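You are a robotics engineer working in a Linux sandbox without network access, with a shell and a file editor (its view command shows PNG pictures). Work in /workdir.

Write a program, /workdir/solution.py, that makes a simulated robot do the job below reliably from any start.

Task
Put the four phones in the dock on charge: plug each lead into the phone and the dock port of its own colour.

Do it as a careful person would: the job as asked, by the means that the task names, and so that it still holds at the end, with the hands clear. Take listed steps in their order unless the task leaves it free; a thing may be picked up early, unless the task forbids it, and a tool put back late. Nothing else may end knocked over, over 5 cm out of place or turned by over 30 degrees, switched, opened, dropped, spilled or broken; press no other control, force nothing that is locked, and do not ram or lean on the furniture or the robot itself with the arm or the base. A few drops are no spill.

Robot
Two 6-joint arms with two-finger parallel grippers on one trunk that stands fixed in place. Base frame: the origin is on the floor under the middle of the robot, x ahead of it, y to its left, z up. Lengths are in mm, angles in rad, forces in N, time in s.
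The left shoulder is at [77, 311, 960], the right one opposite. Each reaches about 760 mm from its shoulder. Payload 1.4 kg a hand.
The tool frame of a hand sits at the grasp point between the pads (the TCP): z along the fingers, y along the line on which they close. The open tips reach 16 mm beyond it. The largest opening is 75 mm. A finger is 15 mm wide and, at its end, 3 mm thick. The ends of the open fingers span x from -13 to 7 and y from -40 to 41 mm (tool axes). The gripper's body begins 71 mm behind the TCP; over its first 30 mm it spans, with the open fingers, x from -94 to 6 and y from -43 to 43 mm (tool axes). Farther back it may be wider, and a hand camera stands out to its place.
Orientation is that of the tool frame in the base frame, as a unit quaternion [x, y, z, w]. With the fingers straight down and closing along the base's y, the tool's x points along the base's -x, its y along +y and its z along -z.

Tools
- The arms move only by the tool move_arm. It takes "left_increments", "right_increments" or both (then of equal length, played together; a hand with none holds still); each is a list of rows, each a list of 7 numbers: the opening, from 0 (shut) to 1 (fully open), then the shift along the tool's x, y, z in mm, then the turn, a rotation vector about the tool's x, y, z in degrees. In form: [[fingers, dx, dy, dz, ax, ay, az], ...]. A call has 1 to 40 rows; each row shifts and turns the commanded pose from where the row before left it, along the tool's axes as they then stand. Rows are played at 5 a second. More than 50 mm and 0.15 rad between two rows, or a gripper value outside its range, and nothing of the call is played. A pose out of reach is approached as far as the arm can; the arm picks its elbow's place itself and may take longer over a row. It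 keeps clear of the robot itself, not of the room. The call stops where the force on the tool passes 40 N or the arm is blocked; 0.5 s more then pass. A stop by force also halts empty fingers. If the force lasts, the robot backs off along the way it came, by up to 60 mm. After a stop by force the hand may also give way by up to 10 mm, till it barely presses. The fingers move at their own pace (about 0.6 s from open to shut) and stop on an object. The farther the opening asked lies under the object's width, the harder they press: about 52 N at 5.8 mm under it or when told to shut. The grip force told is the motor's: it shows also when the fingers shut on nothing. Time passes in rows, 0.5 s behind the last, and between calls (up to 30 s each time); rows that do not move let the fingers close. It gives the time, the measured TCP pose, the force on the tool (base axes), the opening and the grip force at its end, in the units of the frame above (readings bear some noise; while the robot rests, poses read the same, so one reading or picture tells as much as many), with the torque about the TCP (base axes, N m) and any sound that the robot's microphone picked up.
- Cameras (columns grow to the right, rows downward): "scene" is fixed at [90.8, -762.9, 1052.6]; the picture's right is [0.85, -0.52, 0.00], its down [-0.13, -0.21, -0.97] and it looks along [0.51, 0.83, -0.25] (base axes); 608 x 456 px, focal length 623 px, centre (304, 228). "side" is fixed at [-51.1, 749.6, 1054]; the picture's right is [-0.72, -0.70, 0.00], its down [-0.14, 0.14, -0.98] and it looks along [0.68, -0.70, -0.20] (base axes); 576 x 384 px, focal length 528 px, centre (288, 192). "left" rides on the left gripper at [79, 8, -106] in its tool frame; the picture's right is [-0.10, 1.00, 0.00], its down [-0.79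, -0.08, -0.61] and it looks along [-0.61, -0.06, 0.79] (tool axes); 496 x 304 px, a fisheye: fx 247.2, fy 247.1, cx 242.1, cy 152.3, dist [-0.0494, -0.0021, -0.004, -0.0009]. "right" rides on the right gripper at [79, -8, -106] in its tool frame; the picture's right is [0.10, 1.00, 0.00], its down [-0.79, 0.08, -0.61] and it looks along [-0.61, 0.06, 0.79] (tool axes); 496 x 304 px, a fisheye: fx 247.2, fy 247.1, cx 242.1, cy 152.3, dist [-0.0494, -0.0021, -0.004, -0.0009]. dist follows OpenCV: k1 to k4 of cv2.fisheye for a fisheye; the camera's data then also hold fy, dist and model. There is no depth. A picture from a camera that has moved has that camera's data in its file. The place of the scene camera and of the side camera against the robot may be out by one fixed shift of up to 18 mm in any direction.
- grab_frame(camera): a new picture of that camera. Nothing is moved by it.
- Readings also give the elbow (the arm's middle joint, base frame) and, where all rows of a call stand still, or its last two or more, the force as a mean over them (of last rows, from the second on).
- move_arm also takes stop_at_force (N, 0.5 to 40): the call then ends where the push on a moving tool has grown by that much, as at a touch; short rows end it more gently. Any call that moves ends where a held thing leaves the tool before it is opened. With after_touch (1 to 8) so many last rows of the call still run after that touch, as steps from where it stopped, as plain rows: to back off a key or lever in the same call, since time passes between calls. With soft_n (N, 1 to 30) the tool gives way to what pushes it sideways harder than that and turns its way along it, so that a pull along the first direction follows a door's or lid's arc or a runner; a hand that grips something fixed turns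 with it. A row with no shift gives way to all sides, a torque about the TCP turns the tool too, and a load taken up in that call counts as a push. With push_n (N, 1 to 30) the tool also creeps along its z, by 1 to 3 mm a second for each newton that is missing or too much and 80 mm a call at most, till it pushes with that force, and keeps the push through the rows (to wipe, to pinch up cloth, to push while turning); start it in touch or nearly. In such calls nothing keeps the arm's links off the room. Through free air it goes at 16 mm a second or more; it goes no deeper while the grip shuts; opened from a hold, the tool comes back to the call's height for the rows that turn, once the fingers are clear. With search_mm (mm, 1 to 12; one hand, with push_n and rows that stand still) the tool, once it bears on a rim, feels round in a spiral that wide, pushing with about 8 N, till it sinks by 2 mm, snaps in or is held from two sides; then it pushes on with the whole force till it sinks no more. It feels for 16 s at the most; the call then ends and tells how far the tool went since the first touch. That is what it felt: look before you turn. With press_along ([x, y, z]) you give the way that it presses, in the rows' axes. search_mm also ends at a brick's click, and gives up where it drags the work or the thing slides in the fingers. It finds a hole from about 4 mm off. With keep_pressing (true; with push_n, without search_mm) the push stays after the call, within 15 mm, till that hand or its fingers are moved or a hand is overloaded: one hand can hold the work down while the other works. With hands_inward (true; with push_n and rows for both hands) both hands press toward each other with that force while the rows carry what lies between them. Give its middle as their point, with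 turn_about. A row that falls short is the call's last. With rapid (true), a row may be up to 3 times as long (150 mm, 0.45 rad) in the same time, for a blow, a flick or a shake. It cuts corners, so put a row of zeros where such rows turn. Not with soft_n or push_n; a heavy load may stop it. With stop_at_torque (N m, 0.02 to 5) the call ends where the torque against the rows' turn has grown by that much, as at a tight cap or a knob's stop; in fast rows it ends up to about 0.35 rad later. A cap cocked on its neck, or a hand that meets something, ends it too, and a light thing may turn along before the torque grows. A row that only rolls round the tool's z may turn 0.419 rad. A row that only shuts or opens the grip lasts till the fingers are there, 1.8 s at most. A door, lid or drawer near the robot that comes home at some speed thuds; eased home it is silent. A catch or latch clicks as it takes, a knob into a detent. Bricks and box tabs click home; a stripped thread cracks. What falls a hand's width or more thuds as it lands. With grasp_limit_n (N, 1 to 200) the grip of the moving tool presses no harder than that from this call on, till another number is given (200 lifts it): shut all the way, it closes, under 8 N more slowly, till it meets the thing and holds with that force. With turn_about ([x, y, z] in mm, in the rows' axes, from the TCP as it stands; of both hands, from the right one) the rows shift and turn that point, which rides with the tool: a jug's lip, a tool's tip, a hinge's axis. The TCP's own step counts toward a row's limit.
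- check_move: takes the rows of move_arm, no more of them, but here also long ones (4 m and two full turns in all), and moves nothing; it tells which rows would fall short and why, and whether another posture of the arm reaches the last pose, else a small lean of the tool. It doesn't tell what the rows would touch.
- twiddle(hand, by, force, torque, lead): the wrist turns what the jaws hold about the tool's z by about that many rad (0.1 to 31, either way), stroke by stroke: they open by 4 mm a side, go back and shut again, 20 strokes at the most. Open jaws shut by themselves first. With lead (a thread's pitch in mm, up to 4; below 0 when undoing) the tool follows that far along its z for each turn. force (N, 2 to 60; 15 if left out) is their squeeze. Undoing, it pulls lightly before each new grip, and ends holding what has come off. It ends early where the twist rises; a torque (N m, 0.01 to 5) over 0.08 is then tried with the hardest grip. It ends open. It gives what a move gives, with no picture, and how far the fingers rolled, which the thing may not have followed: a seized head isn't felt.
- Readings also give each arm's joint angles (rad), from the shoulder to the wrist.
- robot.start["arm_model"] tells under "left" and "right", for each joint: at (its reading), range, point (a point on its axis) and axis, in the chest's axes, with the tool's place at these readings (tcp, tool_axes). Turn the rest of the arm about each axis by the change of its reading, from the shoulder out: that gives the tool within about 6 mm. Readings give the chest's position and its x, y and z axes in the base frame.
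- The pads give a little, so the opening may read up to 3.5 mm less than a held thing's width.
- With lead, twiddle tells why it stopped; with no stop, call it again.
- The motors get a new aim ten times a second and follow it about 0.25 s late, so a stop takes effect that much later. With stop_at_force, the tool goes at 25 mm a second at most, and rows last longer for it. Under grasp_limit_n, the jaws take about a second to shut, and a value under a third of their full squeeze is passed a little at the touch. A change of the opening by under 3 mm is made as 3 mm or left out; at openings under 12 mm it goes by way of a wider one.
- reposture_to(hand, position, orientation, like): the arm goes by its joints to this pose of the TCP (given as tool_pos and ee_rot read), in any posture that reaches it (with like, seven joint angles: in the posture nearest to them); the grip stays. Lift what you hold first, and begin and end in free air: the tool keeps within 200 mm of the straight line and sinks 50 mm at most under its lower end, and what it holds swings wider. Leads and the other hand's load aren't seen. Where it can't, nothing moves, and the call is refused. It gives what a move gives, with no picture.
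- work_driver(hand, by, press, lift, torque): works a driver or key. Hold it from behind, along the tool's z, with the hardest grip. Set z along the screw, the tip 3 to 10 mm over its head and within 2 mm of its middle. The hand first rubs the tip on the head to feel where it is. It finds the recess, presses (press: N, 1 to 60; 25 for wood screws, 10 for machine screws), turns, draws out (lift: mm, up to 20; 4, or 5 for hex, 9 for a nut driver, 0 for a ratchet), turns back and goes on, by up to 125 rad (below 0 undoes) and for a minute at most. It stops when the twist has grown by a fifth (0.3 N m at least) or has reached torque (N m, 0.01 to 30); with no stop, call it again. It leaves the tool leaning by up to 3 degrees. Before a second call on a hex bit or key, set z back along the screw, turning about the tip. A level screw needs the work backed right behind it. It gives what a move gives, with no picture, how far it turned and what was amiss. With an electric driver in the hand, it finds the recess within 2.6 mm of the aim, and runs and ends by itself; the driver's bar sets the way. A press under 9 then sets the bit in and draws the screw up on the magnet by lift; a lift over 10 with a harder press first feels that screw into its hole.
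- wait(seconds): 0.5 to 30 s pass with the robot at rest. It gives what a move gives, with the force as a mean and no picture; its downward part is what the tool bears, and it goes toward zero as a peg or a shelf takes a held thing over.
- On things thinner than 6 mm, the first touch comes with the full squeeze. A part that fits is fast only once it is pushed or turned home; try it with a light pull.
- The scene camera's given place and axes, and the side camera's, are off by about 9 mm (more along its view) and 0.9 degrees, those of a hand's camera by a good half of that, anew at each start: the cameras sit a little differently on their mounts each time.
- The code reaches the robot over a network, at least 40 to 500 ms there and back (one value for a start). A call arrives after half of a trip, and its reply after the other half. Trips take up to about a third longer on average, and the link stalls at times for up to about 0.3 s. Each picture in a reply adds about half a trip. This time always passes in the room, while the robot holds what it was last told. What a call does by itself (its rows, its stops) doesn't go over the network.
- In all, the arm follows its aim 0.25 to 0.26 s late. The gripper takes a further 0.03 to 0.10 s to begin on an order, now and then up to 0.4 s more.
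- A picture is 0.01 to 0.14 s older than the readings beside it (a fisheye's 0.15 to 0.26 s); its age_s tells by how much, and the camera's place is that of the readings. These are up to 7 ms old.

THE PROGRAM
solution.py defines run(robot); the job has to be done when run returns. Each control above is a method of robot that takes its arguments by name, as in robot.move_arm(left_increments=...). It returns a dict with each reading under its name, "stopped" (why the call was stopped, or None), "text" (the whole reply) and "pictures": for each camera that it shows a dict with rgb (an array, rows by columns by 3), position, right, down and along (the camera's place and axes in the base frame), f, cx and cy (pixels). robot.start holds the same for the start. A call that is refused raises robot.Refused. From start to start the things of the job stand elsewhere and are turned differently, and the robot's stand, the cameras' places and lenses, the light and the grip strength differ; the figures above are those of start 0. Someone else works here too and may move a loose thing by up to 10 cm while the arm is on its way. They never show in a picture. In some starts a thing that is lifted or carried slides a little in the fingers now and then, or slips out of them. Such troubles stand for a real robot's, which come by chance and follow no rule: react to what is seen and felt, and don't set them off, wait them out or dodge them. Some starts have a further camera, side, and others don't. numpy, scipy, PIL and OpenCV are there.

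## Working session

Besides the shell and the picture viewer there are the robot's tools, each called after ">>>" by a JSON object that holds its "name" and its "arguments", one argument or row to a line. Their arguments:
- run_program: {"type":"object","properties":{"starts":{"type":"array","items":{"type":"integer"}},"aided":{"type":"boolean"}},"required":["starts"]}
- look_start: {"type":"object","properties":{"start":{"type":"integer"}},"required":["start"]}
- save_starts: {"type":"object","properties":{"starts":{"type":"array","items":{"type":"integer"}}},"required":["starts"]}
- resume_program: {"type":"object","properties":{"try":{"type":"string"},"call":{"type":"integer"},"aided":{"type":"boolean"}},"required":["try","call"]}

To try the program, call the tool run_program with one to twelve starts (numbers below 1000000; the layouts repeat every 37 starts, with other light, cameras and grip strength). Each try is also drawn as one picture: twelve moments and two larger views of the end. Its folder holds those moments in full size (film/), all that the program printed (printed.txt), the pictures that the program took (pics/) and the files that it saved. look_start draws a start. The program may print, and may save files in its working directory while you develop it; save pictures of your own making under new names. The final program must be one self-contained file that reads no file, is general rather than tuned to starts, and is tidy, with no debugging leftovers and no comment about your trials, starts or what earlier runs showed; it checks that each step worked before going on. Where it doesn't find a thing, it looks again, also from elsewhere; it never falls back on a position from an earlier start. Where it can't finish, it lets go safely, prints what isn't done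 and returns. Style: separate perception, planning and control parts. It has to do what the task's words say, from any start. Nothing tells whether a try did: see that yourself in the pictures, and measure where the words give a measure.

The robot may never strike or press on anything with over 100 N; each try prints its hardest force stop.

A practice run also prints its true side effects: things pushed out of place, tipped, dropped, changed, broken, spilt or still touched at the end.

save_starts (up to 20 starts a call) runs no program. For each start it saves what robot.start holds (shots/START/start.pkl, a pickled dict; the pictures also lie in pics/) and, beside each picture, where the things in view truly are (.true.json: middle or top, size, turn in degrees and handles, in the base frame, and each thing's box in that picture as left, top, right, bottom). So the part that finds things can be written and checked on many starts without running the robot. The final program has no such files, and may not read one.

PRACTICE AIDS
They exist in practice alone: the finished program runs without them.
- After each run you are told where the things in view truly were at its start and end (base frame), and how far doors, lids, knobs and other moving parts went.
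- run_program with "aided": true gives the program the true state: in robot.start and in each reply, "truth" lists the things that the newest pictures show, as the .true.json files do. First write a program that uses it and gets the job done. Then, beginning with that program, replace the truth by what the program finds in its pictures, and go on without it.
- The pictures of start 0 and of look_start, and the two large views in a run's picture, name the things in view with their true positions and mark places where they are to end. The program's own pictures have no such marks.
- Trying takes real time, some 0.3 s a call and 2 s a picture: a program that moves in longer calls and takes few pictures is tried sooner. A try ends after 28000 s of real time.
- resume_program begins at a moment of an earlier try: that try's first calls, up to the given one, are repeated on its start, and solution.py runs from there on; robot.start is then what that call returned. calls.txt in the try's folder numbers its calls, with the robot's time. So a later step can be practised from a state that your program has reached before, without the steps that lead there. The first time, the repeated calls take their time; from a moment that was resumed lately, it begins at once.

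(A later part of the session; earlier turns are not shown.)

```bash
cd /workdir; cat src/e_control.py
```

```text
# ======================================================================================
# Control
# ======================================================================================

HOLD_FORCE = 26.0
PUSH_FORCES = (4, 9, 13, 16, 19, 22, 25, 28, 31)
AIM_OFFSETS = ((0, 0.4), (0, 2.0), (0, -1.4), (1.5, 0.4), (-1.5, 0.4))


class Arm:
    """One arm with its gripper and camera, moved by true hand poses in the dock frame."""

    def __init__(self, robot, side):
        self.robot, self.side = robot, side
        self.sign = 1 if side == "left" else -1
        self.chain = Chain(robot.start, side)
        self.calibration = Calibration(self.chain, level(0, 0, BENCH_HEIGHT))
        self.paints = self.sighting = None
        self.opening = FULL_OPENING
        self.note(robot.start)
        self.command = self.read
        self.mount = self.given_mount = invert(self.read) @ Picture(robot.start["pictures"][side]).read_pose

    def note(self, reply):
        tool = frame(Rotation.from_quat(reply[self.side + "_ee_rot"]).as_matrix(), reply[self.side + "_tool_pos"])
        self.read = tool @ frame(origin=TIP_CORNER)
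        self.angles = self.chain.inverse(self.read, np.array(reply[self.side + "_joint angles"])[Chain.JOINTS])[0]
        self.width = reply[self.side + "_gripper_width"]
        self.force = np.array(reply[self.side + "_force"])
        self.heard_snap = "snap" in reply["text"]

    @property
    def hand(self):
        return self.calibration.hand(self.angles)

    @property
    def lag(self):
        """By how much the joints trail their aims."""
        return self.chain.inverse(self.command, self.angles)[0] - self.angles

    @property
    def shoulder(self):
        return carry(invert(self.calibration.dock), self.chain.points[0])

    @property
    def camera(self):
        return self.hand @ self.mount

    def reading_for(self, hand):
        return self.chain.forward(self.calibration.angles(hand, self.angles)[0])[0]

    def rows_through(self, readings, speed=None):
        """Rows that ease from pose to pose; without a speed, one long row for each."""
        rows, to_tool, angles = [], frame(origin=-TIP_CORNER), self.angles
        for start, end in zip([self.command] + readings, readings):
            move = untwist(invert(start @ to_tool) @ end @ to_tool)
            before, angles = angles, self.chain.inverse(end, angles)[0]
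            length = max(np.linalg.norm(move[:3]), 6 * np.linalg.norm(move[3:]), 300 * np.abs(angles - before).max())
            count = 1 + int(8 * length / speed) if speed else 1
            shift = move[:3]
            for share in np.diff(-np.cos(np.linspace(0, np.pi, count + 1)) / 2):
                rows.append([self.opening / FULL_OPENING, *(share * shift).tolist(), *(share * move[3:]).tolist()])
                shift = shift @ twist([0, 0, 0, *share * move[3:]])[:3, :3]
        return rows

    def play(self, readings, speed=60, rest=2):
        """Send the arm through poses as its motors read them, then let it come to rest."""
        rows = self.rows_through(readings, speed) + [[self.opening / FULL_OPENING] + [0.0] * 6] * rest
        for first in range(0, len(rows), 40):
            before = self.read
            reply = self.robot.move_arm(**{self.side + "_increments": rows[first:first + 40]})
            self.note(reply)
            moved = untwist(invert(before) @ self.read)
            self.calibration.travel(np.linalg.norm(moved[:3]) + 3 * np.linalg.norm(moved[3:]))
            if reply["stopped"] or "out of reach" in reply["text"]:
                self.command = self.read
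                raise Trouble(f"the {self.side} arm was held up")
        if readings:
            self.command = readings[-1]

    def move(self, *hands, speed=100):
        self.play([self.reading_for(hand) for hand in hands], speed, rest=4)

    def fly(self, hand, opening):
        """Go up, across and down to a pose; the fingers open wide only well above the things."""
        if opening > self.opening + 10 and self.hand[2, 3] < TRAVEL_HEIGHT - 10:
            self.move(at_height(self.hand, TRAVEL_HEIGHT), speed=230)
        self.opening = opening
        self.move(*route(self.hand, hand), speed=230)

    def spans(self, hand):
        """Whether the joints get to a pose with the elbow still bent."""
        angles, miss = self.calibration.angles(hand, self.angles)
        return miss < 0.5 and angles[2] > 0.3

    def can_reach(self, *hands):
        """Whether the arm gets through these poses without meeting the robot itself."""
        if not all(self.spans(hand) for hand in hands):
            return False
        rows = self.rows_through([self.reading_for(hand) for hand in hands])
        return "fall short" not in self.robot.check_move(**{self.side + "_increments": rows})["text"]

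    def fly_near(self, hand):
        """Go with open fingers to a high pose, or as near to it as the arm gets with ease."""
        easy = self.shoulder + (330, -self.sign * 40, 0)
        for share in np.arange(0, 1, 0.08):
            nearer = shifted(hand, share * (easy - hand[:3, 3]) * (1, 1, 0))
            if self.spans(shifted(nearer, (20, 0, 0))) and self.can_reach(*route(self.hand, nearer)):
                return self.fly(nearer, FULL_OPENING)
        raise Trouble(f"the {self.side} arm has no way to go")

    def press(self, hand, force, lag, point=(0, 0, 0)):
        """Bear with a force at a point of the hand, which is to have this pose under it.

        The joints are springs: each is aimed on by its unloaded lag and by its share of the load.
        """
        force = self.calibration.dock[:3, :3] @ force
        load = self.chain.forward(self.angles)[1].T @ np.r_[force, np.cross(self.read[:3, :3] @ point, force)]
        aim = self.calibration.angles(hand, self.angles)[0] + lag + load / Chain.STIFFNESS
        self.play([self.chain.forward(aim)[0]])

    def set_opening(self, opening):
        self.opening = opening
        self.play([], rest=3)

    def settle(self, hand, point=(0, 0, 0), tolerance=(1.0, 1.0, 1.0), tries=5):
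        """Work off the joints' lag until a point of the hand is where this pose puts it."""
        for _ in range(tries):
            miss = carry(hand, point) - carry(self.hand, point)
            if np.all(np.abs(miss) < tolerance) and np.linalg.norm(untwist(invert(hand) @ self.hand)[3:]) < 1.2:
                return True
            self.play([self.reading_for(hand) @ invert(self.read) @ self.command], rest=1)
        return False

    def photograph(self):
        return Picture(self.robot.grab_frame(camera=self.side)["pictures"][self.side])

    def look(self, play=0.5):
        """Take a picture; if it shows the dock, learn from it where the hand is."""
        self.calibration.loosen(play)
        picture = self.photograph()
        picture.hide_fingers(invert(self.mount), self.width)
        self.sighting = None
        if self.paints:
            hand = self.hand
            fit = fit_dock(picture, hand, self.mount, self.paints, self.calibration.doubt(self.angles))
            if fit.share > 0.65 and fit.inliers > 40:
                self.calibration.absorb(self.angles, hand @ twist(fit.values), fit.information)
                self.sighting = fit
        return picture


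def locate_dock(arm):
    """Find the dock and where the camera sits on the hand, and calibrate the arm on both."""
    pictures = []
    for x, y, z, yaw, tilt in ((330, 90, 200, 0, 15), (330, -20, 220, 0, 20), (380, 120, 200, -10, 25), (300, 200, 240, -15, 10)):
        arm.calibration, arm.paints = Calibration(arm.chain, level(0, 0, BENCH_HEIGHT)), None
        arm.fly_near(hand_pose((x, arm.sign * y, z), arm.sign * yaw, tilt))
        found = search_dock(arm.look(), arm.read @ arm.mount)
        if found is None:
            continue
        arm.calibration = Calibration(arm.chain, found[0])
        mount = None
        while mount is None and len(pictures) < 6:
            arm.fly_near(hand_pose((20 - 15 * len(pictures), arm.sign * (300 + 20 * len(pictures)), 130), 0, 0))
            pictures.append(arm.photograph())
            mount = find_camera_mount(pictures, arm.given_mount)
        if mount is None:
            break
        arm.mount, arm.paints = mount, found[1]
        sightings = 0
        for x, y, z, yaw, tilt in ((-30, 100, 150, 0, 5), (-20, 30, 130, 0, 15), (-10, 60, 105, 20, 25), (-15, 190, 105, -25, 10)):
            arm.fly_near(hand_pose((x, arm.sign * y, z), arm.sign * yaw, tilt))
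            arm.look()
            sightings += arm.sighting is not None
        if sightings >= 3 and arm.sighting:
            return
        pictures = pictures[-1:]
    raise Trouble(f"the {arm.side} camera did not find the dock")


def park(arm):
    """Lift the hand straight up and take it aside."""
    aside = hand_pose((20, arm.sign * 300, 150), 0, 5)
    if apart(arm.hand, aside) > 20:
        arm.fly_near(aside)


def touch_bench(arm, hand):
    """Lower the fingertips from a little above this pose till they stand on the bench."""
    above = shifted(hand, 6 * Z_AXIS)
    arm.move(above, speed=60)
    arm.settle(above)
    lag = invert(arm.read) @ arm.command
    for height in np.arange(2.0, -15, -2.0):
        before = arm.hand[2, 3]
        arm.play([arm.reading_for(shifted(hand, height * Z_AXIS)) @ lag], rest=1)
        if arm.hand[2, 3] - height > 2.6 and before - arm.hand[2, 3] < 1.2:
            return
    raise Trouble("the fingers did not meet the bench")


def pick_up(arm, grip, paint):
    """Take a lying plug from just above it. Returns its pose in the hand."""
    shape, pose = grip.plug.shape, grip.plug.pose
    hand = level(*carry(pose, -2.5 * X_AXIS) - pose[:3, 3]) @ grip.hand
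    for _ in range(3):
        touch_bench(arm, hand)
        picture = arm.look()
        pose = at_height(pose, arm.hand[2, 3] + shape.height / 2)
        fit, pose = fit_plug(picture, arm.camera, shape, paint, pose, [4, 4, 0.3, 1, 1, 4], (5, 3, 2, 1.5))
        if fit.share < 0.45:
            raise Trouble("the plug is not between the fingers")
        hand = hand_at(at_height(grip_site(pose, shape), 0), grip.tilt)
        miss = carry(invert(grip_site(pose, shape)), arm.hand[:3, 3])
        if abs(miss[0]) < 2 and abs(miss[1]) < 3:
            break
        arm.move(at_height(arm.hand, 6), speed=60)
    flat = invert(arm.hand) @ level(*arm.hand[:3, 3], heading(arm.hand))
    arm.set_opening(0)
    if abs(arm.width - (shape.width - 1.2)) > 1.8:
        raise Trouble(f"the grip closed to {arm.width:.1f} mm on the {shape.name} plug")
    return flat @ level(shape.length - 4 - miss[0], 0, shape.height / 2)


def put_down(arm, spot):
    """Set down what the fingers hold and lift them clear of it."""
    arm.move(at_height(spot, max(6, arm.hand[2, 3])))
    try:
        touch_bench(arm, spot)
    finally:
        arm.set_opening(arm.width + 10)
        arm.move(at_height(arm.hand, HOVER_HEIGHT))


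def pull_cord(arm, site, length, paint, boxes):
    """Pinch a cord and draw it along the bench towards the robot."""
    arm.fly(hand_at(at_height(site, HOVER_HEIGHT), CORD_TILT), CORD_OPENING)
    site = BenchMap(arm.look(), arm.camera, boxes, site[:3, 3], 50).cord_near(paint, site)
    if site is None:
        raise Trouble("the cord is not where it was")
    hand = hand_at(site, CORD_TILT)
    touch_bench(arm, hand)
    arm.set_opening(0)
    caught = arm.width > 0.7
    if caught:
        arm.move(at_height(hand, CORD_HEIGHT), shifted(hand, (-length, 0, CORD_HEIGHT)))
    put_down(arm, at_height(arm.hand, 0))
    if not caught:
        raise Trouble("the fingers missed the cord")


def check_hold(arm, shape):
    if arm.width < shape.width - 4:
        raise Trouble("the plug slipped out of the fingers")


def sight_dock(arm, play=0.5):
    picture = arm.look(play)
    if arm.sighting is None:
        raise Trouble("the dock is not where it was")
    return picture


def examine_plug(arm, shape, paint, held):
    """The pose that a plug has in the hand now, after it was taken as held."""
    check_hold(arm, shape)
    now = find_held_plug(sight_dock(arm), arm.mount, shape, paint, held)
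    if now is None:
        raise Trouble("the plug does not show between the fingers")
    if np.linalg.norm(untwist(invert(held) @ now)[3:]) > 10:
        raise Trouble("the plug has tipped in the fingers")
    return now


def hold_dock(arm, port_y):
    """Press the dock down with shut fingers, so that it stays put while a plug is pushed in."""
    hand = next((pose for pose in hold_poses(arm, port_y) if arm.can_reach(*route(arm.hand, pose))), None)
    if hand is None:
        raise Trouble("the other hand cannot reach the dock to hold it")
    above = shifted(hand, 16 * Z_AXIS)
    arm.fly(above, 0)
    sight_dock(arm)
    arm.settle(above, tolerance=(3, 1, 3))
    lag = arm.lag
    for share in (0, 0.5, 1):
        arm.press(at_height(hand, min(RAIL_TOP, arm.hand[2, 3])), -share * HOLD_FORCE * Z_AXIS, lag)
    if arm.force[2] < HOLD_FORCE / 3:
        raise Trouble("the holding hand does not bear on the dock")


def line_up(arm, shape, held, aim):
    """Bring the tip of the held plug just before a place on the dock's front."""
    goal = before_port(aim, shape, 2.0) @ invert(held)
    arm.move(shifted(goal, -3 * X_AXIS), speed=60)
    for _ in range(6):
        arm.settle(goal, carry(held, shape.tip * X_AXIS), (1.0, 0.4, 0.4), tries=3)
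        check_hold(arm, shape)
        sight_dock(arm)
        miss = untwist(invert(aim) @ arm.hand @ held @ level(shape.tip + 2.0, 0, 0))
        if np.all(np.abs(miss) < (1.5, 0.6, 0.7, 1.5, 1.5, 1.5)):
            break


def push_in(arm, shape, held, aim):
    """Push a plug along its port with growing force till it is home, then take the force off."""
    tip = carry(held, shape.tip * X_AXIS)

    def tip_depth():
        return carry(invert(aim) @ arm.hand, tip)[0]

    unloaded, lag, calibration = arm.command, arm.lag, copy.deepcopy(arm.calibration)
    start = depth = tip_depth()
    home = False
    for force in PUSH_FORCES:
        ahead = np.clip(depth + 1, 0, shape.tip)
        arm.press(aim @ level(ahead - shape.tip, 0, 0) @ invert(held), force * X_AXIS, lag, tip)
        if arm.heard_snap:
            home, depth = True, shape.tip
            break
        arm.look(1.5)
        depth = tip_depth()
        if arm.sighting is None or (force >= 13 and depth < 1.5):
            break
    arm.calibration = calibration
    advance = depth - start if home else 0.0
    arm.play([shifted(unloaded, calibration.dock[:3, :3] @ X_AXIS * advance)], speed=40)
    return home


def insert(arm, shape, paint, held, port):
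    """Plug the held plug in, trying again a little aside where it meets the rim."""
    plain_view = arm.hand
    for y, z in AIM_OFFSETS:
        aim = shifted(port, (0, y, z))
        now = examine_plug(arm, shape, paint, held)
        line_up(arm, shape, now, aim)
        if push_in(arm, shape, now, aim):
            return
        arm.move(before_port(aim, shape, 5) @ invert(now), plain_view, speed=60)
    raise Trouble("the plug would not go in")


def grasp_in_port(arm, shape, pose):
    """Take hold of a plug that stands part way in its port. Returns its pose in the hand."""
    held = holding(shape, GRIP_TILTS[shape][-1])
    hand = pose @ invert(held)
    for height in (60, 14):
        arm.fly(shifted(hand, height * Z_AXIS), shape.width + 8)
        sight_dock(arm)
    arm.move(hand, speed=60)
    arm.settle(hand)
    arm.set_opening(0)
    check_hold(arm, shape)
    return held
```

```bash
cd /workdir; cat src/f_job.py; cat dev/harness.py; cat dev/shots.py
```

```text
# ======================================================================================
# The job
# ======================================================================================

SLOT_ORDER = (1, 0, 2, 3)
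ROUNDS, TRIES_A_ROUND = 3, 5
HOME_TOLERANCE = 2.0


class Job:
    """Each arm plugs in the leads on its side while the other holds the dock."""

    def __init__(self, robot):
        self.left, self.right = Arm(robot, "left"), Arm(robot, "right")
        self.plugged = set()
        self.occupied = set()

    def arms_for(self, slot):
        return (self.left, self.right) if DOCK_PORTS_Y[slot] > 0 else (self.right, self.left)

    def loose(self, slot):
        return [shape for shape in (WIDE, SLIM) if (slot, shape) not in self.plugged]

    def boxes(self, but=None):
        """The dock and the plugs that may be in it."""
        return DOCK_BOXES + [plug_box(port_pose(*key), key[1]) for key in self.occupied - {but}]

    def get_ready(self):
        self.right.fly_near(hand_pose((330, -400, 230), 0, 10))
        self.find_dock()

    def find_dock(self):
        for arm in (self.left, self.right):
            locate_dock(arm)
            park(arm)

    def look_for_lead(self, arm, slot, known, middle, radius):
        """Bring what is known of a lead's lying plugs up to date from a new picture."""
        picture = arm.look()
        bench = BenchMap(picture, arm.camera, self.boxes(), middle, radius)
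        seen = find_plugs(picture, arm.camera, bench, arm.paints[slot])
        for shape, plug in list(known.items()):
            if any(apart(plug.pose, other.pose) < 12 for other in seen.values()) or apart(plug.pose, frame(origin=middle)) < 1:
                del known[shape]
        known.update(seen)

    def best_grip(self, arm, slot, known, fussy):
        for shape in self.loose(slot):
            if shape in known:
                grip = plan_grip(arm, known[shape], arm.paints[slot], port_pose(slot, shape), self.boxes(), fussy)
                if grip:
                    return grip
        return None

    def approach_plug(self, arm, slot, fussy):
        """Find a loose plug of a lead and hover over it. Returns the grip, or None, and the plugs seen."""
        loose, known = set(self.loose(slot)), {}
        for pose in survey_poses(arm.sign, DOCK_PORTS_Y[slot], len(loose) == 1):
            arm.fly_near(pose)
            self.look_for_lead(arm, slot, known, arm.camera[:3, 3] + 100 * X_AXIS, 220)
            for _ in range(4):
                grip = self.best_grip(arm, slot, known, fussy)
                if grip is None:
                    break
                if apart(arm.hand, shifted(grip.hand, HOVER_HEIGHT * Z_AXIS)) < 12 and arm.opening < grip.opening + 1:
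                    return grip, known
                arm.fly(shifted(grip.hand, HOVER_HEIGHT * Z_AXIS), grip.opening)
                self.look_for_lead(arm, slot, known, grip.plug.pose[:3, 3], 70)
            if loose <= set(known):
                break
        return None, known

    def draw_nearer(self, arm, slot, known):
        """Draw a lead that lies out of reach nearer by its cord. Returns whether there was a way to."""
        for shape in self.loose(slot):
            if shape in known and known[shape].pose[0, 3] > 0 and len(self.loose(slot)) == 2:
                pull = plan_pull(arm, known[shape], arm.paints[slot], self.boxes())
                if pull:
                    pull_cord(arm, *pull, arm.paints[slot], self.boxes())
                    return True
        return False

    def let_go_in_port(self, slot, shape):
        arm, helper = self.arms_for(slot)
        self.occupied.add((slot, shape))
        arm.set_opening(shape.width + 8)
        park(helper)
        arm.move(shifted(arm.hand, HOVER_HEIGHT * Z_AXIS), speed=60)

    def plug_in(self, slot, shape, held):
        arm, helper = self.arms_for(slot)
        port, boxes = port_pose(slot, shape), self.boxes(but=(slot, shape))
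        try:
            arm.move(*plan_carry(arm, shape, held, port, boxes))
            check_hold(arm, shape)
            hold_dock(helper, port[1, 3])
            insert(arm, shape, arm.paints[slot], held, port)
        except Trouble:
            put_down(arm, free_spot(arm, loaded_hull(shape, held, shape.width + 10), boxes))
            raise
        self.let_go_in_port(slot, shape)

    def push_home(self, slot, shape, out):
        """Push a plug home that stands out of its port by this much."""
        arm, helper = self.arms_for(slot)
        port = port_pose(slot, shape)
        hold_dock(helper, port[1, 3])
        try:
            push_in(arm, shape, grasp_in_port(arm, shape, shifted(port, -out * X_AXIS)), port)
        finally:
            self.let_go_in_port(slot, shape)

    def stand_out(self, slot, shape):
        """Look how far a plug stands out of its port; None if it is not in the port."""
        arm, port = self.arms_for(slot)[0], port_pose(slot, shape)
        outs = []
        for pose in port_views(arm.sign, port[1, 3]):
            arm.fly_near(pose)
            out = find_seated_plug(sight_dock(arm), arm.camera, shape, arm.paints[slot], port)
            outs += [] if out is None else [out]
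            if outs and min(outs) < HOME_TOLERANCE:
                break
        return min(outs, default=None)

    def verify(self, slot, shape):
        """See whether a plug is home, and push it home if it stands out."""
        self.plugged.discard((slot, shape))
        out = self.stand_out(slot, shape)
        if out is not None and out >= HOME_TOLERANCE:
            self.push_home(slot, shape, out)
            out = self.stand_out(slot, shape)
        if out is not None and out < HOME_TOLERANCE:
            self.plugged.add((slot, shape))

    def recover(self):
        """Bring both hands clear, and find the dock anew if it has moved."""
        for arm in (self.left, self.right):
            park(arm)
        self.left.fly_near(hand_pose((-30, 100, 150), 0, 5))
        dock = self.left.calibration.dock
        self.left.look(2.0)
        park(self.left)
        if self.left.sighting is None or apart(dock, self.left.calibration.dock) > 5:
            self.find_dock()

    def connect(self, slot, fussy):
        """Plug in both ends of a lead, as far as that can be done now."""
        arm, helper = self.arms_for(slot)
        park(helper)
        for _ in range(TRIES_A_ROUND):
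            if not self.loose(slot):
                return
            try:
                grip, known = self.approach_plug(arm, slot, fussy)
                if grip:
                    self.plug_in(slot, grip.plug.shape, pick_up(arm, grip, arm.paints[slot]))
                    self.verify(slot, grip.plug.shape)
                elif not self.draw_nearer(arm, slot, known):
                    return
            except Trouble as trouble:
                print(f"The {COLOURS[arm.paints[slot]]} lead: {trouble}.")
                self.recover()

    def work(self):
        self.get_ready()
        for round_number in range(ROUNDS):
            for slot in SLOT_ORDER:
                if self.loose(slot):
                    self.connect(slot, fussy=round_number < ROUNDS - 1)
            for slot in SLOT_ORDER:
                park(self.arms_for(slot)[1])
                for shape in (WIDE, SLIM):
                    if (slot, shape) in self.occupied:
                        self.verify(slot, shape)
            if len(self.plugged) == 8:
                return

    def finish(self):
        """Take the hands clear and tell what is left undone."""
        for arm in (self.left, self.right):
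            park(arm)
        for slot in range(4):
            for shape in self.loose(slot):
                print(f"Not done: the {shape.name} plug of the {COLOURS[self.left.paints[slot]]} lead is not in its port.")


def run(robot):
    job = Job(robot)
    try:
        job.work()
    except Trouble as trouble:
        print(f"Giving up: {trouble}.")
    job.finish()
"""dev only: wraps the robot and the program's steps to log them"""
import sys,pickle,time,traceback,functools
sys.path.insert(0,'/workdir/dev')
import core
from core import *
np.set_printoptions(precision=1,suppress=True,linewidth=220)
OUT=[None]; SPY=[None]; KEEP=[True]
def P(*a):
    if OUT[0] is None: OUT[0]=open('out.txt','w')
    print(*a,file=OUT[0],flush=True)
class Spy:
    def __init__(s,robot):
        s.robot=robot; s.start=robot.start; s.Refused=robot.Refused; s.n=0; s.T={}; s.last=robot.start; s.upd(robot.start); s.t0=time.time(); s.pics=0; SPY[0]=s
    def upd(s,r):
        for t in r.get('truth',[]): s.T[t['name']]=t
    def __getattr__(s,name):
        f=getattr(s.robot,name)
        def g(**k):
            r=f(**k); s.n+=1; s.upd(r)
            if 'left_tool_pos' in r: s.last=r
            if r.get('stopped') or 'out of reach' in r['text'] and name=='move_arm': P('   !!',s.n,r.get('stopped'),[l for l in r['text'].split('\n') if 'reach' in l])
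            if name=='check_move' and 'fall short' in r['text']: P('      check',s.n,r['text'][:160].replace('\n',' '))
            if name=='move_arm':
                for l in r['text'].split('\n'):
                    if 'sound' in l or 'heard' in l: P('      ',s.n,l[:120])
            return r
        return g
    def show(s,name):
        t=s.T.get(name); d=s.T.get('charging dock')
        if not t or not d: return None
        D=level(*d['centre'][:2],720,d['yaw']+90)@level(-72,0,0)
        return carry(invert(D),t['centre']).round(0),round((t.get('yaw',0)-d['yaw']+180)%360-180),t.get('tilt')
def dump(name,obj):
    pickle.dump(obj,open(name+'.pkl','wb'))
def keep(arm,picture,tag,**more):
    dump('%03d_%s'%(arm.robot.n,tag),dict(data=picture.data,hand=arm.hand,mount=arm.mount,width=arm.width,read=arm.read,angles=arm.angles,truth=dict(arm.robot.T),dock=arm.calibration.dock,**more))
_init=Picture.__init__
def init(self,data): _init(self,data); self.data=data
Picture.__init__=init
def pose6(T): return np.r_[T[:3,3],Rotation.from_matrix(T[:3,:3]).as_euler('ZYX',degrees=True)]
def hand6(H): return np.r_[H[:3,3],Rotation.from_matrix(H[:3,:3]@np.diag([-1,1,-1])).as_euler('ZYX',degrees=True)]
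def freeze(name,job,**more):
    arms=[job.left,job.right]; r=arms[0].robot
    for a in arms: a.robot=None
    pl=job.plugged
    dump(name,dict(job=job,n=r.n,**more))
    for a in arms: a.robot=r
    P('frozen',name,'at call',r.n)
def thaw(path,spy):
    d=pickle.load(open(path,'rb')); j=d['job']
    for a in (j.left,j.right): a.robot=spy
    j.plugged,j.occupied=({(s,WIDE if sh==WIDE else SLIM) for s,sh in S} for S in (j.plugged,j.occupied))
    spy.n=d['n']; return d
def wrap(owner,name,after=None,before=None):
    if not hasattr(owner,name): return
    f=getattr(owner,name)
    @functools.wraps(f)
    def g(*a,**k):
        if before: before(*a,**k)
        try: r=f(*a,**k)
        except Trouble as e:
            if not getattr(e,'told',0): P(SPY[0].n,'TROUBLE in',name,e); e.told=1
            raise
        if after: after(r,*a,**k)
        return r
    setattr(owner,name,g)
N=lambda:SPY[0].n
def lead_truth(paint): return {sh.name:SPY[0].show(f'{sh.name} {COLOURS[paint]} plug') for sh in (WIDE,SLIM)}
CTX={}
def instrument():
    look=Arm.look
    def look2(a,*x,**k):
        H=a.hand; p=look(a,*x,**k); CTX['jump']=untwist(invert(H)@a.hand)
        if KEEP[0]: keep(a,p,a.side,sighted=a.sighting is not None)
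        CTX['sight']=a.sighting and (a.sighting.inliers,round(float(a.sighting.share),2))
        if np.abs(CTX['jump']).max()>4 or a.sighting is None: P('     look',N(),a.side,hand6(a.hand).round(0),CTX['jump'],CTX['sight'])
        return p
    Arm.look=look2
    fp=core.fit_plug
    def fp2(*a,**k):
        r=fp(*a,**k); CTX.setdefault('fits',[]).append(r); return r
    core.fit_plug=fp2
    def clear(*a,**k): CTX['fits']=[]
    def shares(): s=[round(float(f.share),2) for f,_ in CTX['fits']]; return s if len(s)<5 else (s[0],max(s))
    wrap(core,'locate_dock',lambda r,a:P(N(),'located',a.side,a.calibration.state[:10],untwist(invert(a.given_mount)@a.mount)[:3]))
    wrap(core,'find_plugs',lambda r,p,c,b,paint:P('  ',N(),'plugs',COLOURS[paint],[(s.name,pose6(l.pose)[:4].round(0),round(float(l.quality),2)) for s,l in r.items()]))
    wrap(core,'plan_grip',lambda r,a,pl,*x:P('  ',N(),'grip',pl.shape.name,r and (r.tilt,r.opening)))
    wrap(core,'touch_bench',lambda r,a,h:P('  ',N(),'touch',hand6(a.hand),'aim',hand6(h)[:2],a.force))
    wrap(core,'pick_up',lambda r,a,g,paint:P(N(),'picked',g.plug.shape.name,'w',a.width,untwist(invert(holding(g.plug.shape,g.tilt))@r),shares()),clear)
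    def tipinfo(a,shape,held,aim): return pose6(invert(aim)@a.hand@held@level(shape.tip,0,0))
    def tr(a,shape,aim):
        slot=int(np.argmin([abs(port_pose(k,shape)[1,3]-aim[1,3]) for k in range(4)]))
        return [SPY[0].show(f'{shape.name} {COLOURS[a.paints[slot]]} plug')] if SPY[0].T else []
    wrap(core,'find_held_plug',lambda r,p,m,shape,paint,held:P('  ',N(),'in hand',None if r is None else untwist(invert(held)@r)[[0,2,4]],*([SPY[0].show(f'{shape.name} {COLOURS[paint]} plug')] if SPY[0].T else [])))
    wrap(core,'plan_carry',lambda r,a,shape,held,*x:P('  ',N(),'carry',[pose6(h@held)[:3].round(0) for h in r]))
    wrap(core,'hold_dock',lambda r,a,y:P(N(),'hold',hand6(a.hand),a.force))
    wrap(core,'line_up',lambda r,a,shape,held,aim:P('  ',N(),'lined up',tipinfo(a,shape,held,aim),CTX['sight'],a.force,*tr(a,shape,aim)))
    def prepush(a,shape,held,aim): CTX['push']=(shape,held,aim)
    def pushed(r,a,shape,held,aim): CTX['push']=None; P('  ',N(),'pushed',r,a.force,*tr(a,shape,aim))
    wrap(core,'push_in',pushed,prepush)
    def looked(r,a,*x,**k):
        if CTX.get('push'):
            shape,held,aim=CTX['push']; P('      ',N(),'tip',tipinfo(a,shape,held,aim),'F',a.force,*tr(a,shape,aim))
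    wrap(Arm,'look',looked)
    for n in ('insert','examine_plug','grasp_in_port','check_hold','sight_dock'): wrap(core,n)
    wrap(core,'put_down',lambda r,a,spot:P(N(),'put down',hand6(spot)))
    wrap(core,'plan_pull',lambda r,*a:P(N(),'plan pull',r and (pose6(r[0])[:4],r[1])))
    wrap(core,'pull_cord',lambda r,a,site,l,paint,b:P(N(),'pulled',*([lead_truth(paint)] if SPY[0].T else [])))
    wrap(core,'find_seated_plug',lambda r,p,c,shape,paint,port:P(N(),'seated',shape.name,COLOURS[paint],r and round(r,1),shares(),*([lead_truth(paint)] if SPY[0].T else [])),clear)
    wrap(Job,'approach_plug'); wrap(Job,'get_ready'); wrap(Job,'recover',None,lambda j:(P('-- recover'),CTX.update(push=None)))
    wrap(Job,'connect',None,lambda j,slot,*a,**k:(P('== connect',slot,'t',round(time.time()-SPY[0].t0)),freeze('job%03d'%N(),j)))
    wrap(Job,'finish',lambda r,j:P('FINISHED',len(j.plugged),'calls',N(),'clock',SPY[0].last['clock']))
from dbg import *
run,out,cols,k=sys.argv[1],sys.argv[2],int(sys.argv[3]),float(sys.argv[4])
ims=[]
for n in sys.argv[5:]:
    r=run
    if ':' in n: r,n=n.split(':'); r=run.split('_start')[0]+'_start'+r
    f=sorted(glob.glob(f'/workdir/runs/{r}/[0-9]*_*t.pkl'),key=lambda f:abs(int(f.split('/')[-1].split('_')[0])-int(n)+.1))[0]
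    p,d=kept(f); im=canvas(p,k); cv2.putText(im,r[4:]+' '+f.split('/')[-1][:-4],(3,16),0,.55,(0,0,255),2); ims.append(im)
cv2.imwrite('/workdir/v/'+out,grid(ims,cols))
```

View /workdir/runs/019_start1/scene_now.png

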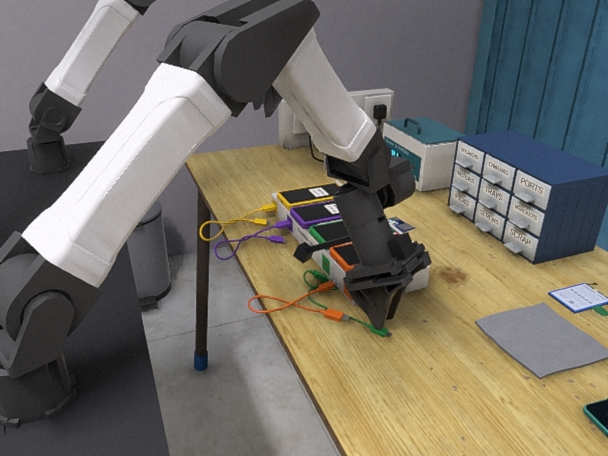

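View /workdir/runs/019_start1/side_now.png

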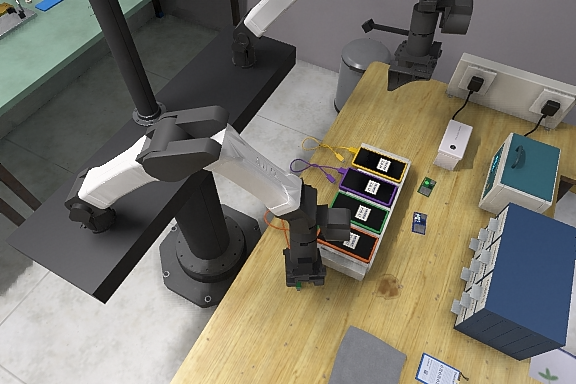

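View /workdir/start0/pics/000_scene.png

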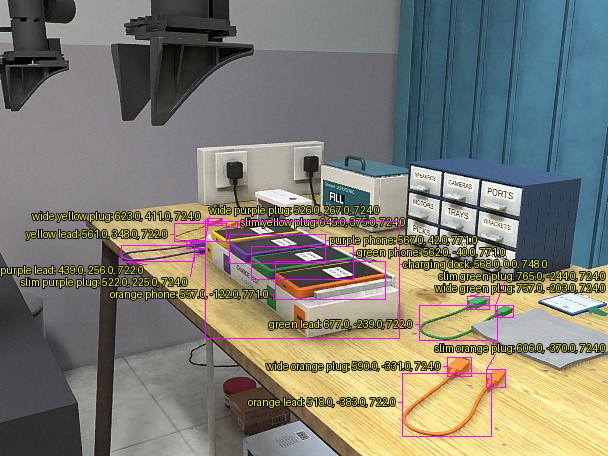

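```bash
cd /workdir; grep -h " touch " runs/01[4-8]_start*/out.txt | sed 's/array//g' | awk '{$1=$1};1' | tail -70; grep -h "^[0-9]* hold " runs/018_start*/out.txt | head -30
```

```text
332 touch [ 89.4 -229.2 1. -25.5 -22.9 -0. ] aim [ 89.2 -229.3] [-4.8 -1.4 2.9]
339 touch [ 88.3 -227.8 1.2 -22.7 -23.3 0.3] aim [ 86.9 -228.8] [1.8 0.2 2.7]
346 touch [ 86.6 -227.2 0.9 -23.7 -22.9 -0.3] aim [ 85.8 -227.6] [-4.4 -1.2 2. ]
402 touch [-40.9 -84.6 4.3 -0.5 -25.9 8.1] aim [-41.3 -84.2] [ 0. 2.7 16.2]
425 touch [ 9.2 -250.6 3. -62.5 -29.9 -0.2] aim [ 8.9 -250.4] [-3.7 -0.4 4.6]
446 touch [ 8.8 -248.2 2.9 -61.8 -30. 0.2] aim [ 8.1 -248.8] [-1.4 0.6 2.5]
468 touch [ 9. -251.2 2.2 -62.7 -30.1 0.2] aim [ 8.5 -250.4] [-3.1 -0.4 7.4]
488 touch [ 8.2 -250.2 3. -63.3 -30.1 -0.3] aim [ 8.4 -250.5] [-3.1 -1. 5.5]
511 touch [ 29. -357.3 1.1 -38.4 -30.1 -0.1] aim [ 29.4 -356.9] [-0.1 0.8 7. ]
534 touch [ 29.4 -357.2 1.4 -39. -29.8 0.1] aim [ 29.6 -357. ] [-3.9 -1.1 5.5]
557 touch [ 28.7 -357.8 1.2 -39.1 -30.2 -0.2] aim [ 29.3 -357.4] [0.2 1. 7.6]
564 touch [ 27.8 -355.1 1.3 -37.1 -30.2 0. ] aim [ 26.4 -355.1] [-5.1 0.3 5.8]
571 touch [ 26.3 -353.3 1.3 -36.1 -30.3 0.1] aim [ 25.3 -353. ] [-0.9 -0.4 6.8]
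591 touch [ -44.8 -208.5 1.9 0.7 -30. -0.9] aim [ -46.1 -208.5] [-5.5 -2.3 12.1]
620 touch [ -12.6 -371.2 2.7 -38.9 -30.1 0.2] aim [ -12.5 -370.6] [-2.3 0.8 3.3]
628 touch [ -17. -369.2 1.1 -34.4 -30.5 -0.6] aim [ -16.2 -368.4] [-6.7 1.4 15.1]
693 touch [ -33.1 -127. 3.3 1.4 -32. -2.2] aim [ -34.4 -127.3] [-2.7 -1.7 6.3]
831 touch [ 6.1 -247.6 4.7 -61.2 -30.6 -1.1] aim [ 6.2 -245.7] [ 0.7 0.6 23.4]
895 touch [ 2.6 -252.6 4.6 -67.1 -31. -0.4] aim [ 2.4 -250.6] [ 0.9 1.2 25.8]
985 touch [ -5.1 -253.6 5.1 -68.8 -30.6 -0.4] aim [ -4.7 -251.3] [ 1.1 2.2 24.9]
1141 touch [ -5.6 -257.2 6. -74. -30.7 0.2] aim [ -7.2 -256.2] [ 4.4 4.9 22.7]
1182 touch [ -9.7 -258.9 5.9 -79.1 -30.5 0.1] aim [ -10.6 -257.8] [ 0.9 2. 24. ]
1338 touch [ -15.4 -263.3 5.6 -85.4 -30.3 0. ] aim [ -15.5 -261.5] [ 1.8 3.7 25. ]
1449 touch [ -22.7 -264. 1.7 -87.4 -30.9 -1.9] aim [ -18.4 -260.8] [ 2.6 2.9 27.9]
1483 touch [ -31.2 -270.3 1.7 -87. -30.8 -1.3] aim [ -27.7 -267. ] [ 3.1 4.2 29.7]
1537 touch [ -34.8 -273.5 2.6 -94.8 -30.2 -0.8] aim [ -32.6 -271.2] [ 2. 4.2 27.1]
1595 touch [ -34. -271.3 2.2 -101.4 -17.7 0.3] aim [ -36.3 -270.9] [-3.4 0.2 6.8]
1604 touch [ -37.3 -270.4 1.8 -101.9 -17.7 -0.1] aim [ -37.9 -271.3] [-3.4 -2.8 9.1]
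54 touch [104.6 296.7 -0.2 -5.9 -30. 0.3] aim [104.4 296.3] [-3.3 0.3 11.2]
111 touch [-56.4 150.7 1.4 64.1 -30.2 0.1] aim [-56.6 150.9] [ 0.9 -0.9 4.6]
163 touch [104. 395.3 -1.1 -16.3 -30.1 -0.3] aim [103.3 396.2] [-7.7 -1.9 12.1]
223 touch [-38.7 165.2 0.9 0.4 -37.3 -0.3] aim [-40.6 165. ] [-4.1 2. 8.5]
258 touch [-41.5 166.3 -0.3 -4. -29.7 0.3] aim [-40. 166.6] [-9.1 5.9 26.7]
272 touch [-46.2 205.8 1.1 -0.3 -29.1 0.5] aim [-46.9 206. ] [-9.8 3.4 23.1]
343 touch [-44.1 205.6 -0.2 1.7 -29.9 0.1] aim [-44.9 204.9] [-12.7 3. 27.2]
351 touch [-46.9 207.6 0.6 3.8 -29.9 0.4] aim [-46.5 207.2] [-7.7 2.6 18.1]
381 touch [-56.2 234.6 0.8 47.9 -30.2 0.3] aim [-54.9 233.3] [-5.2 0.6 13. ]
388 touch [-57.4 231.7 1.3 46.3 -30.3 0.2] aim [-56.3 231.4] [-5.4 1.1 12.2]
493 touch [ 67.3 -254.4 -0.2 0.3 -29.8 -0.3] aim [ 67.2 -254.3] [-2.9 -1. 11.9]
499 touch [ 65.8 -254.7 1.3 2.5 -30.2 -0.4] aim [ 66.3 -254.4] [-1.2 0. 3.9]
610 touch [ -63.2 -100.8 1.1 -73.2 -30.2 0. ] aim [ -62.1 -100.9] [ 0.5 -0.6 5.3]
663 touch [ 93.5 -295. -3.3 -0.9 -30. 0. ] aim [ 93.2 -295.9] [-8.7 -0.8 10.7]
678 touch [ -41. -203.6 -0.1 -0.1 -30.2 0.2] aim [ -41.6 -202.2] [-12.4 -1.7 26.8]
705 touch [ 26. -316.5 -0.9 -12.2 -29.2 -0.1] aim [ 27.4 -316.4] [-4.5 0. 13.9]
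724 touch [ -35.6 -120.8 1.4 0.2 -28.9 -0.2] aim [ -34.7 -120.7] [-7.1 -4.4 14.3]
749 touch [ -34.8 -123.5 0.8 6. -29.8 0.1] aim [ -34.5 -122.7] [-8.3 -4.3 19. ]
757 touch [ -39.8 -122.2 1.1 9.4 -29.4 -0.1] aim [ -38.1 -122.9] [-7.6 -5.6 17.6]
776 touch [ -38.7 -121.3 1. 0.7 -29.1 -0.5] aim [ -38.2 -120.7] [-7. -3.5 22.1]
801 touch [ -35.6 -122. 1.5 4.4 -29.6 0.1] aim [ -35.1 -122. ] [-4.7 -2.7 13.2]
819 touch [ -35.6 -122.5 0.9 0.2 -29.5 -0.2] aim [ -35.2 -121.7] [-8. -4.4 17.3]
844 touch [ -35.3 -122.8 1.1 4.5 -29.9 -0.2] aim [ -34.9 -122.7] [-5.7 -4. 13.3]
851 touch [ -38. -123.8 1.4 5.2 -29.9 0. ] aim [ -38.4 -123.7] [-7.5 -2.9 16.3]
873 touch [ -37.2 -120.1 1.6 -0.3 -30. 0.3] aim [ -37.5 -121.3] [-3.3 -1.9 8.5]
54 touch [101.5 254.2 1.1 6. -30.2 -0.2] aim [102.3 254.5] [-3.8 -0.1 13.7]
107 touch [-47. 137.9 1.3 59.2 -30.5 0.2] aim [-47.3 138. ] [-4.9 -2.4 14.9]
115 touch [-49.3 137.5 1.2 59.3 -30.2 0.2] aim [-49. 136.5] [-3.6 -1. 14.5]
213 touch [ -4.4 340.6 0.8 11.7 -30.2 0. ] aim [ -4.1 340.8] [-5.5 -3.1 17.4]
220 touch [ -3.1 341.2 1. 11.6 -30.4 0.3] aim [ -3.5 341.3] [-7. -2.2 14.8]
240 touch [ -3.7 342.7 1. 11.8 -29.8 -0.4] aim [ -3. 343.1] [-9.5 -4.9 20.4]
261 touch [-15.5 378.2 1.1 -9.5 -30.1 -0.3] aim [-15.5 378.1] [-2.2 -0.7 7. ]
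268 touch [-15.2 377.7 0.9 -9.9 -30.5 0.3] aim [-14.4 378.7] [-5. -2.3 10.6]
295 touch [ 17.8 371.7 1.1 1.2 -30.1 -0. ] aim [ 17.1 372.4] [-5.3 -1.4 8.4]
302 touch [ 14.3 371.7 1.1 -0.4 -29.9 0.2] aim [ 14.5 372. ] [-5.7 -2.8 10.2]
353 touch [-42.4 202.3 1.4 -0.1 -30.3 -0.4] aim [-46.2 201.9] [-6.6 -0.8 18.1]
387 touch [-41.9 202.8 0.8 -0.7 -30. -0.1] aim [-41.4 202.6] [-10.5 -0.9 32.3]
416 touch [ 132. -260.5 -1. 8.6 -29.9 -0.2] aim [ 132.4 -260.9] [-0.5 0.1 5. ]
454 touch [-32.6 -50. 3.6 1.9 -27.9 -2.7] aim [-32.9 -50.4] [-1.7 -3.6 8.2]
672 touch [ -50.8 -311.4 -2.6 28.6 -30. 0.4] aim [ -50.1 -311.7] [-13. -5.1 33.2]
852 touch [ -54.8 -309.5 -0.5 25.7 -30. -0.1] aim [ -54.4 -309.6] [-11. -5. 29.]
919 touch [ -57. -304.2 -0. 26. -30.1 0.3] aim [ -56.8 -303.7] [-9.4 -2.4 25.3]
66 hold [ 40.1 -87.   40.4  28.9 -33.   -0.4] [-1.4 -1.4 26.6]
232 hold [ 41.5  -7.7  39.1  34.8 -32.4  -0.3] [-4.1 -2.2 26.2]
357 hold [66.  83.6 45.9 -0.2 -9.3  0.9] [-1.8  1.5 29.3]
582 hold [ 64.1   5.   43.9 -27.2 -20.5   0.4] [-1.4  0.5 27.2]
640 hold [66.8 83.9 47.5 -0.2 -9.5  0.4] [-0.3 -0.1 28.4]
64 hold [ 66.5 -84.   46.1  -0.4  -9.3  -0.3] [ 1.5  0.5 29. ]
122 hold [  64.7 -166.    46.5   -0.2   -8.8    0.4] [ 1.1  0.2 28. ]
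173 hold [ 62.2  -4.6  43.3  32.6 -20.2   0.2] [ 0.5 -0.4 27.4]
399 hold [ 64.2 -84.4  47.    0.1  -8.9  -0.3] [ 0.2  0.1 27.5]
511 hold [ 67.1 165.9  50.4   0.1  -9.4   0.4] [-1.4 -0.3 26.3]
621 hold [66.3 85.8 45.6  0.3 -9.6  0.9] [ 1.9 -1.5 29.7]
716 hold [66.  84.6 48.3 -0.1 -9.2  0.9] [-1.8  1.5 25. ]
768 hold [65.7 85.5 47.1 -0.1 -9.2  0.9] [-1.4  1.  28.1]
811 hold [66.  85.8 45.6  0.1 -9.2  0.7] [ 1.1 -0.3 29. ]
862 hold [65.5 86.3 46.6  0.1 -9.5  0.8] [-1.   0.7 26.5]
66 hold [ 66.9 -85.1  47.1   0.2  -9.2  -1. ] [ 0.3 -0.3 28. ]
126 hold [  67.  -166.1   47.     0.1   -9.3   -0.7] [-0.9 -0.7 27.6]
314 hold [ 42.4  -8.1  40.4  50.7 -32.4   0.2] [-1.  -0.8 25.6]
427 hold [ 65.9 163.   51.3   0.1  -9.7  -0.4] [-1.6  0.3 27.9]
```

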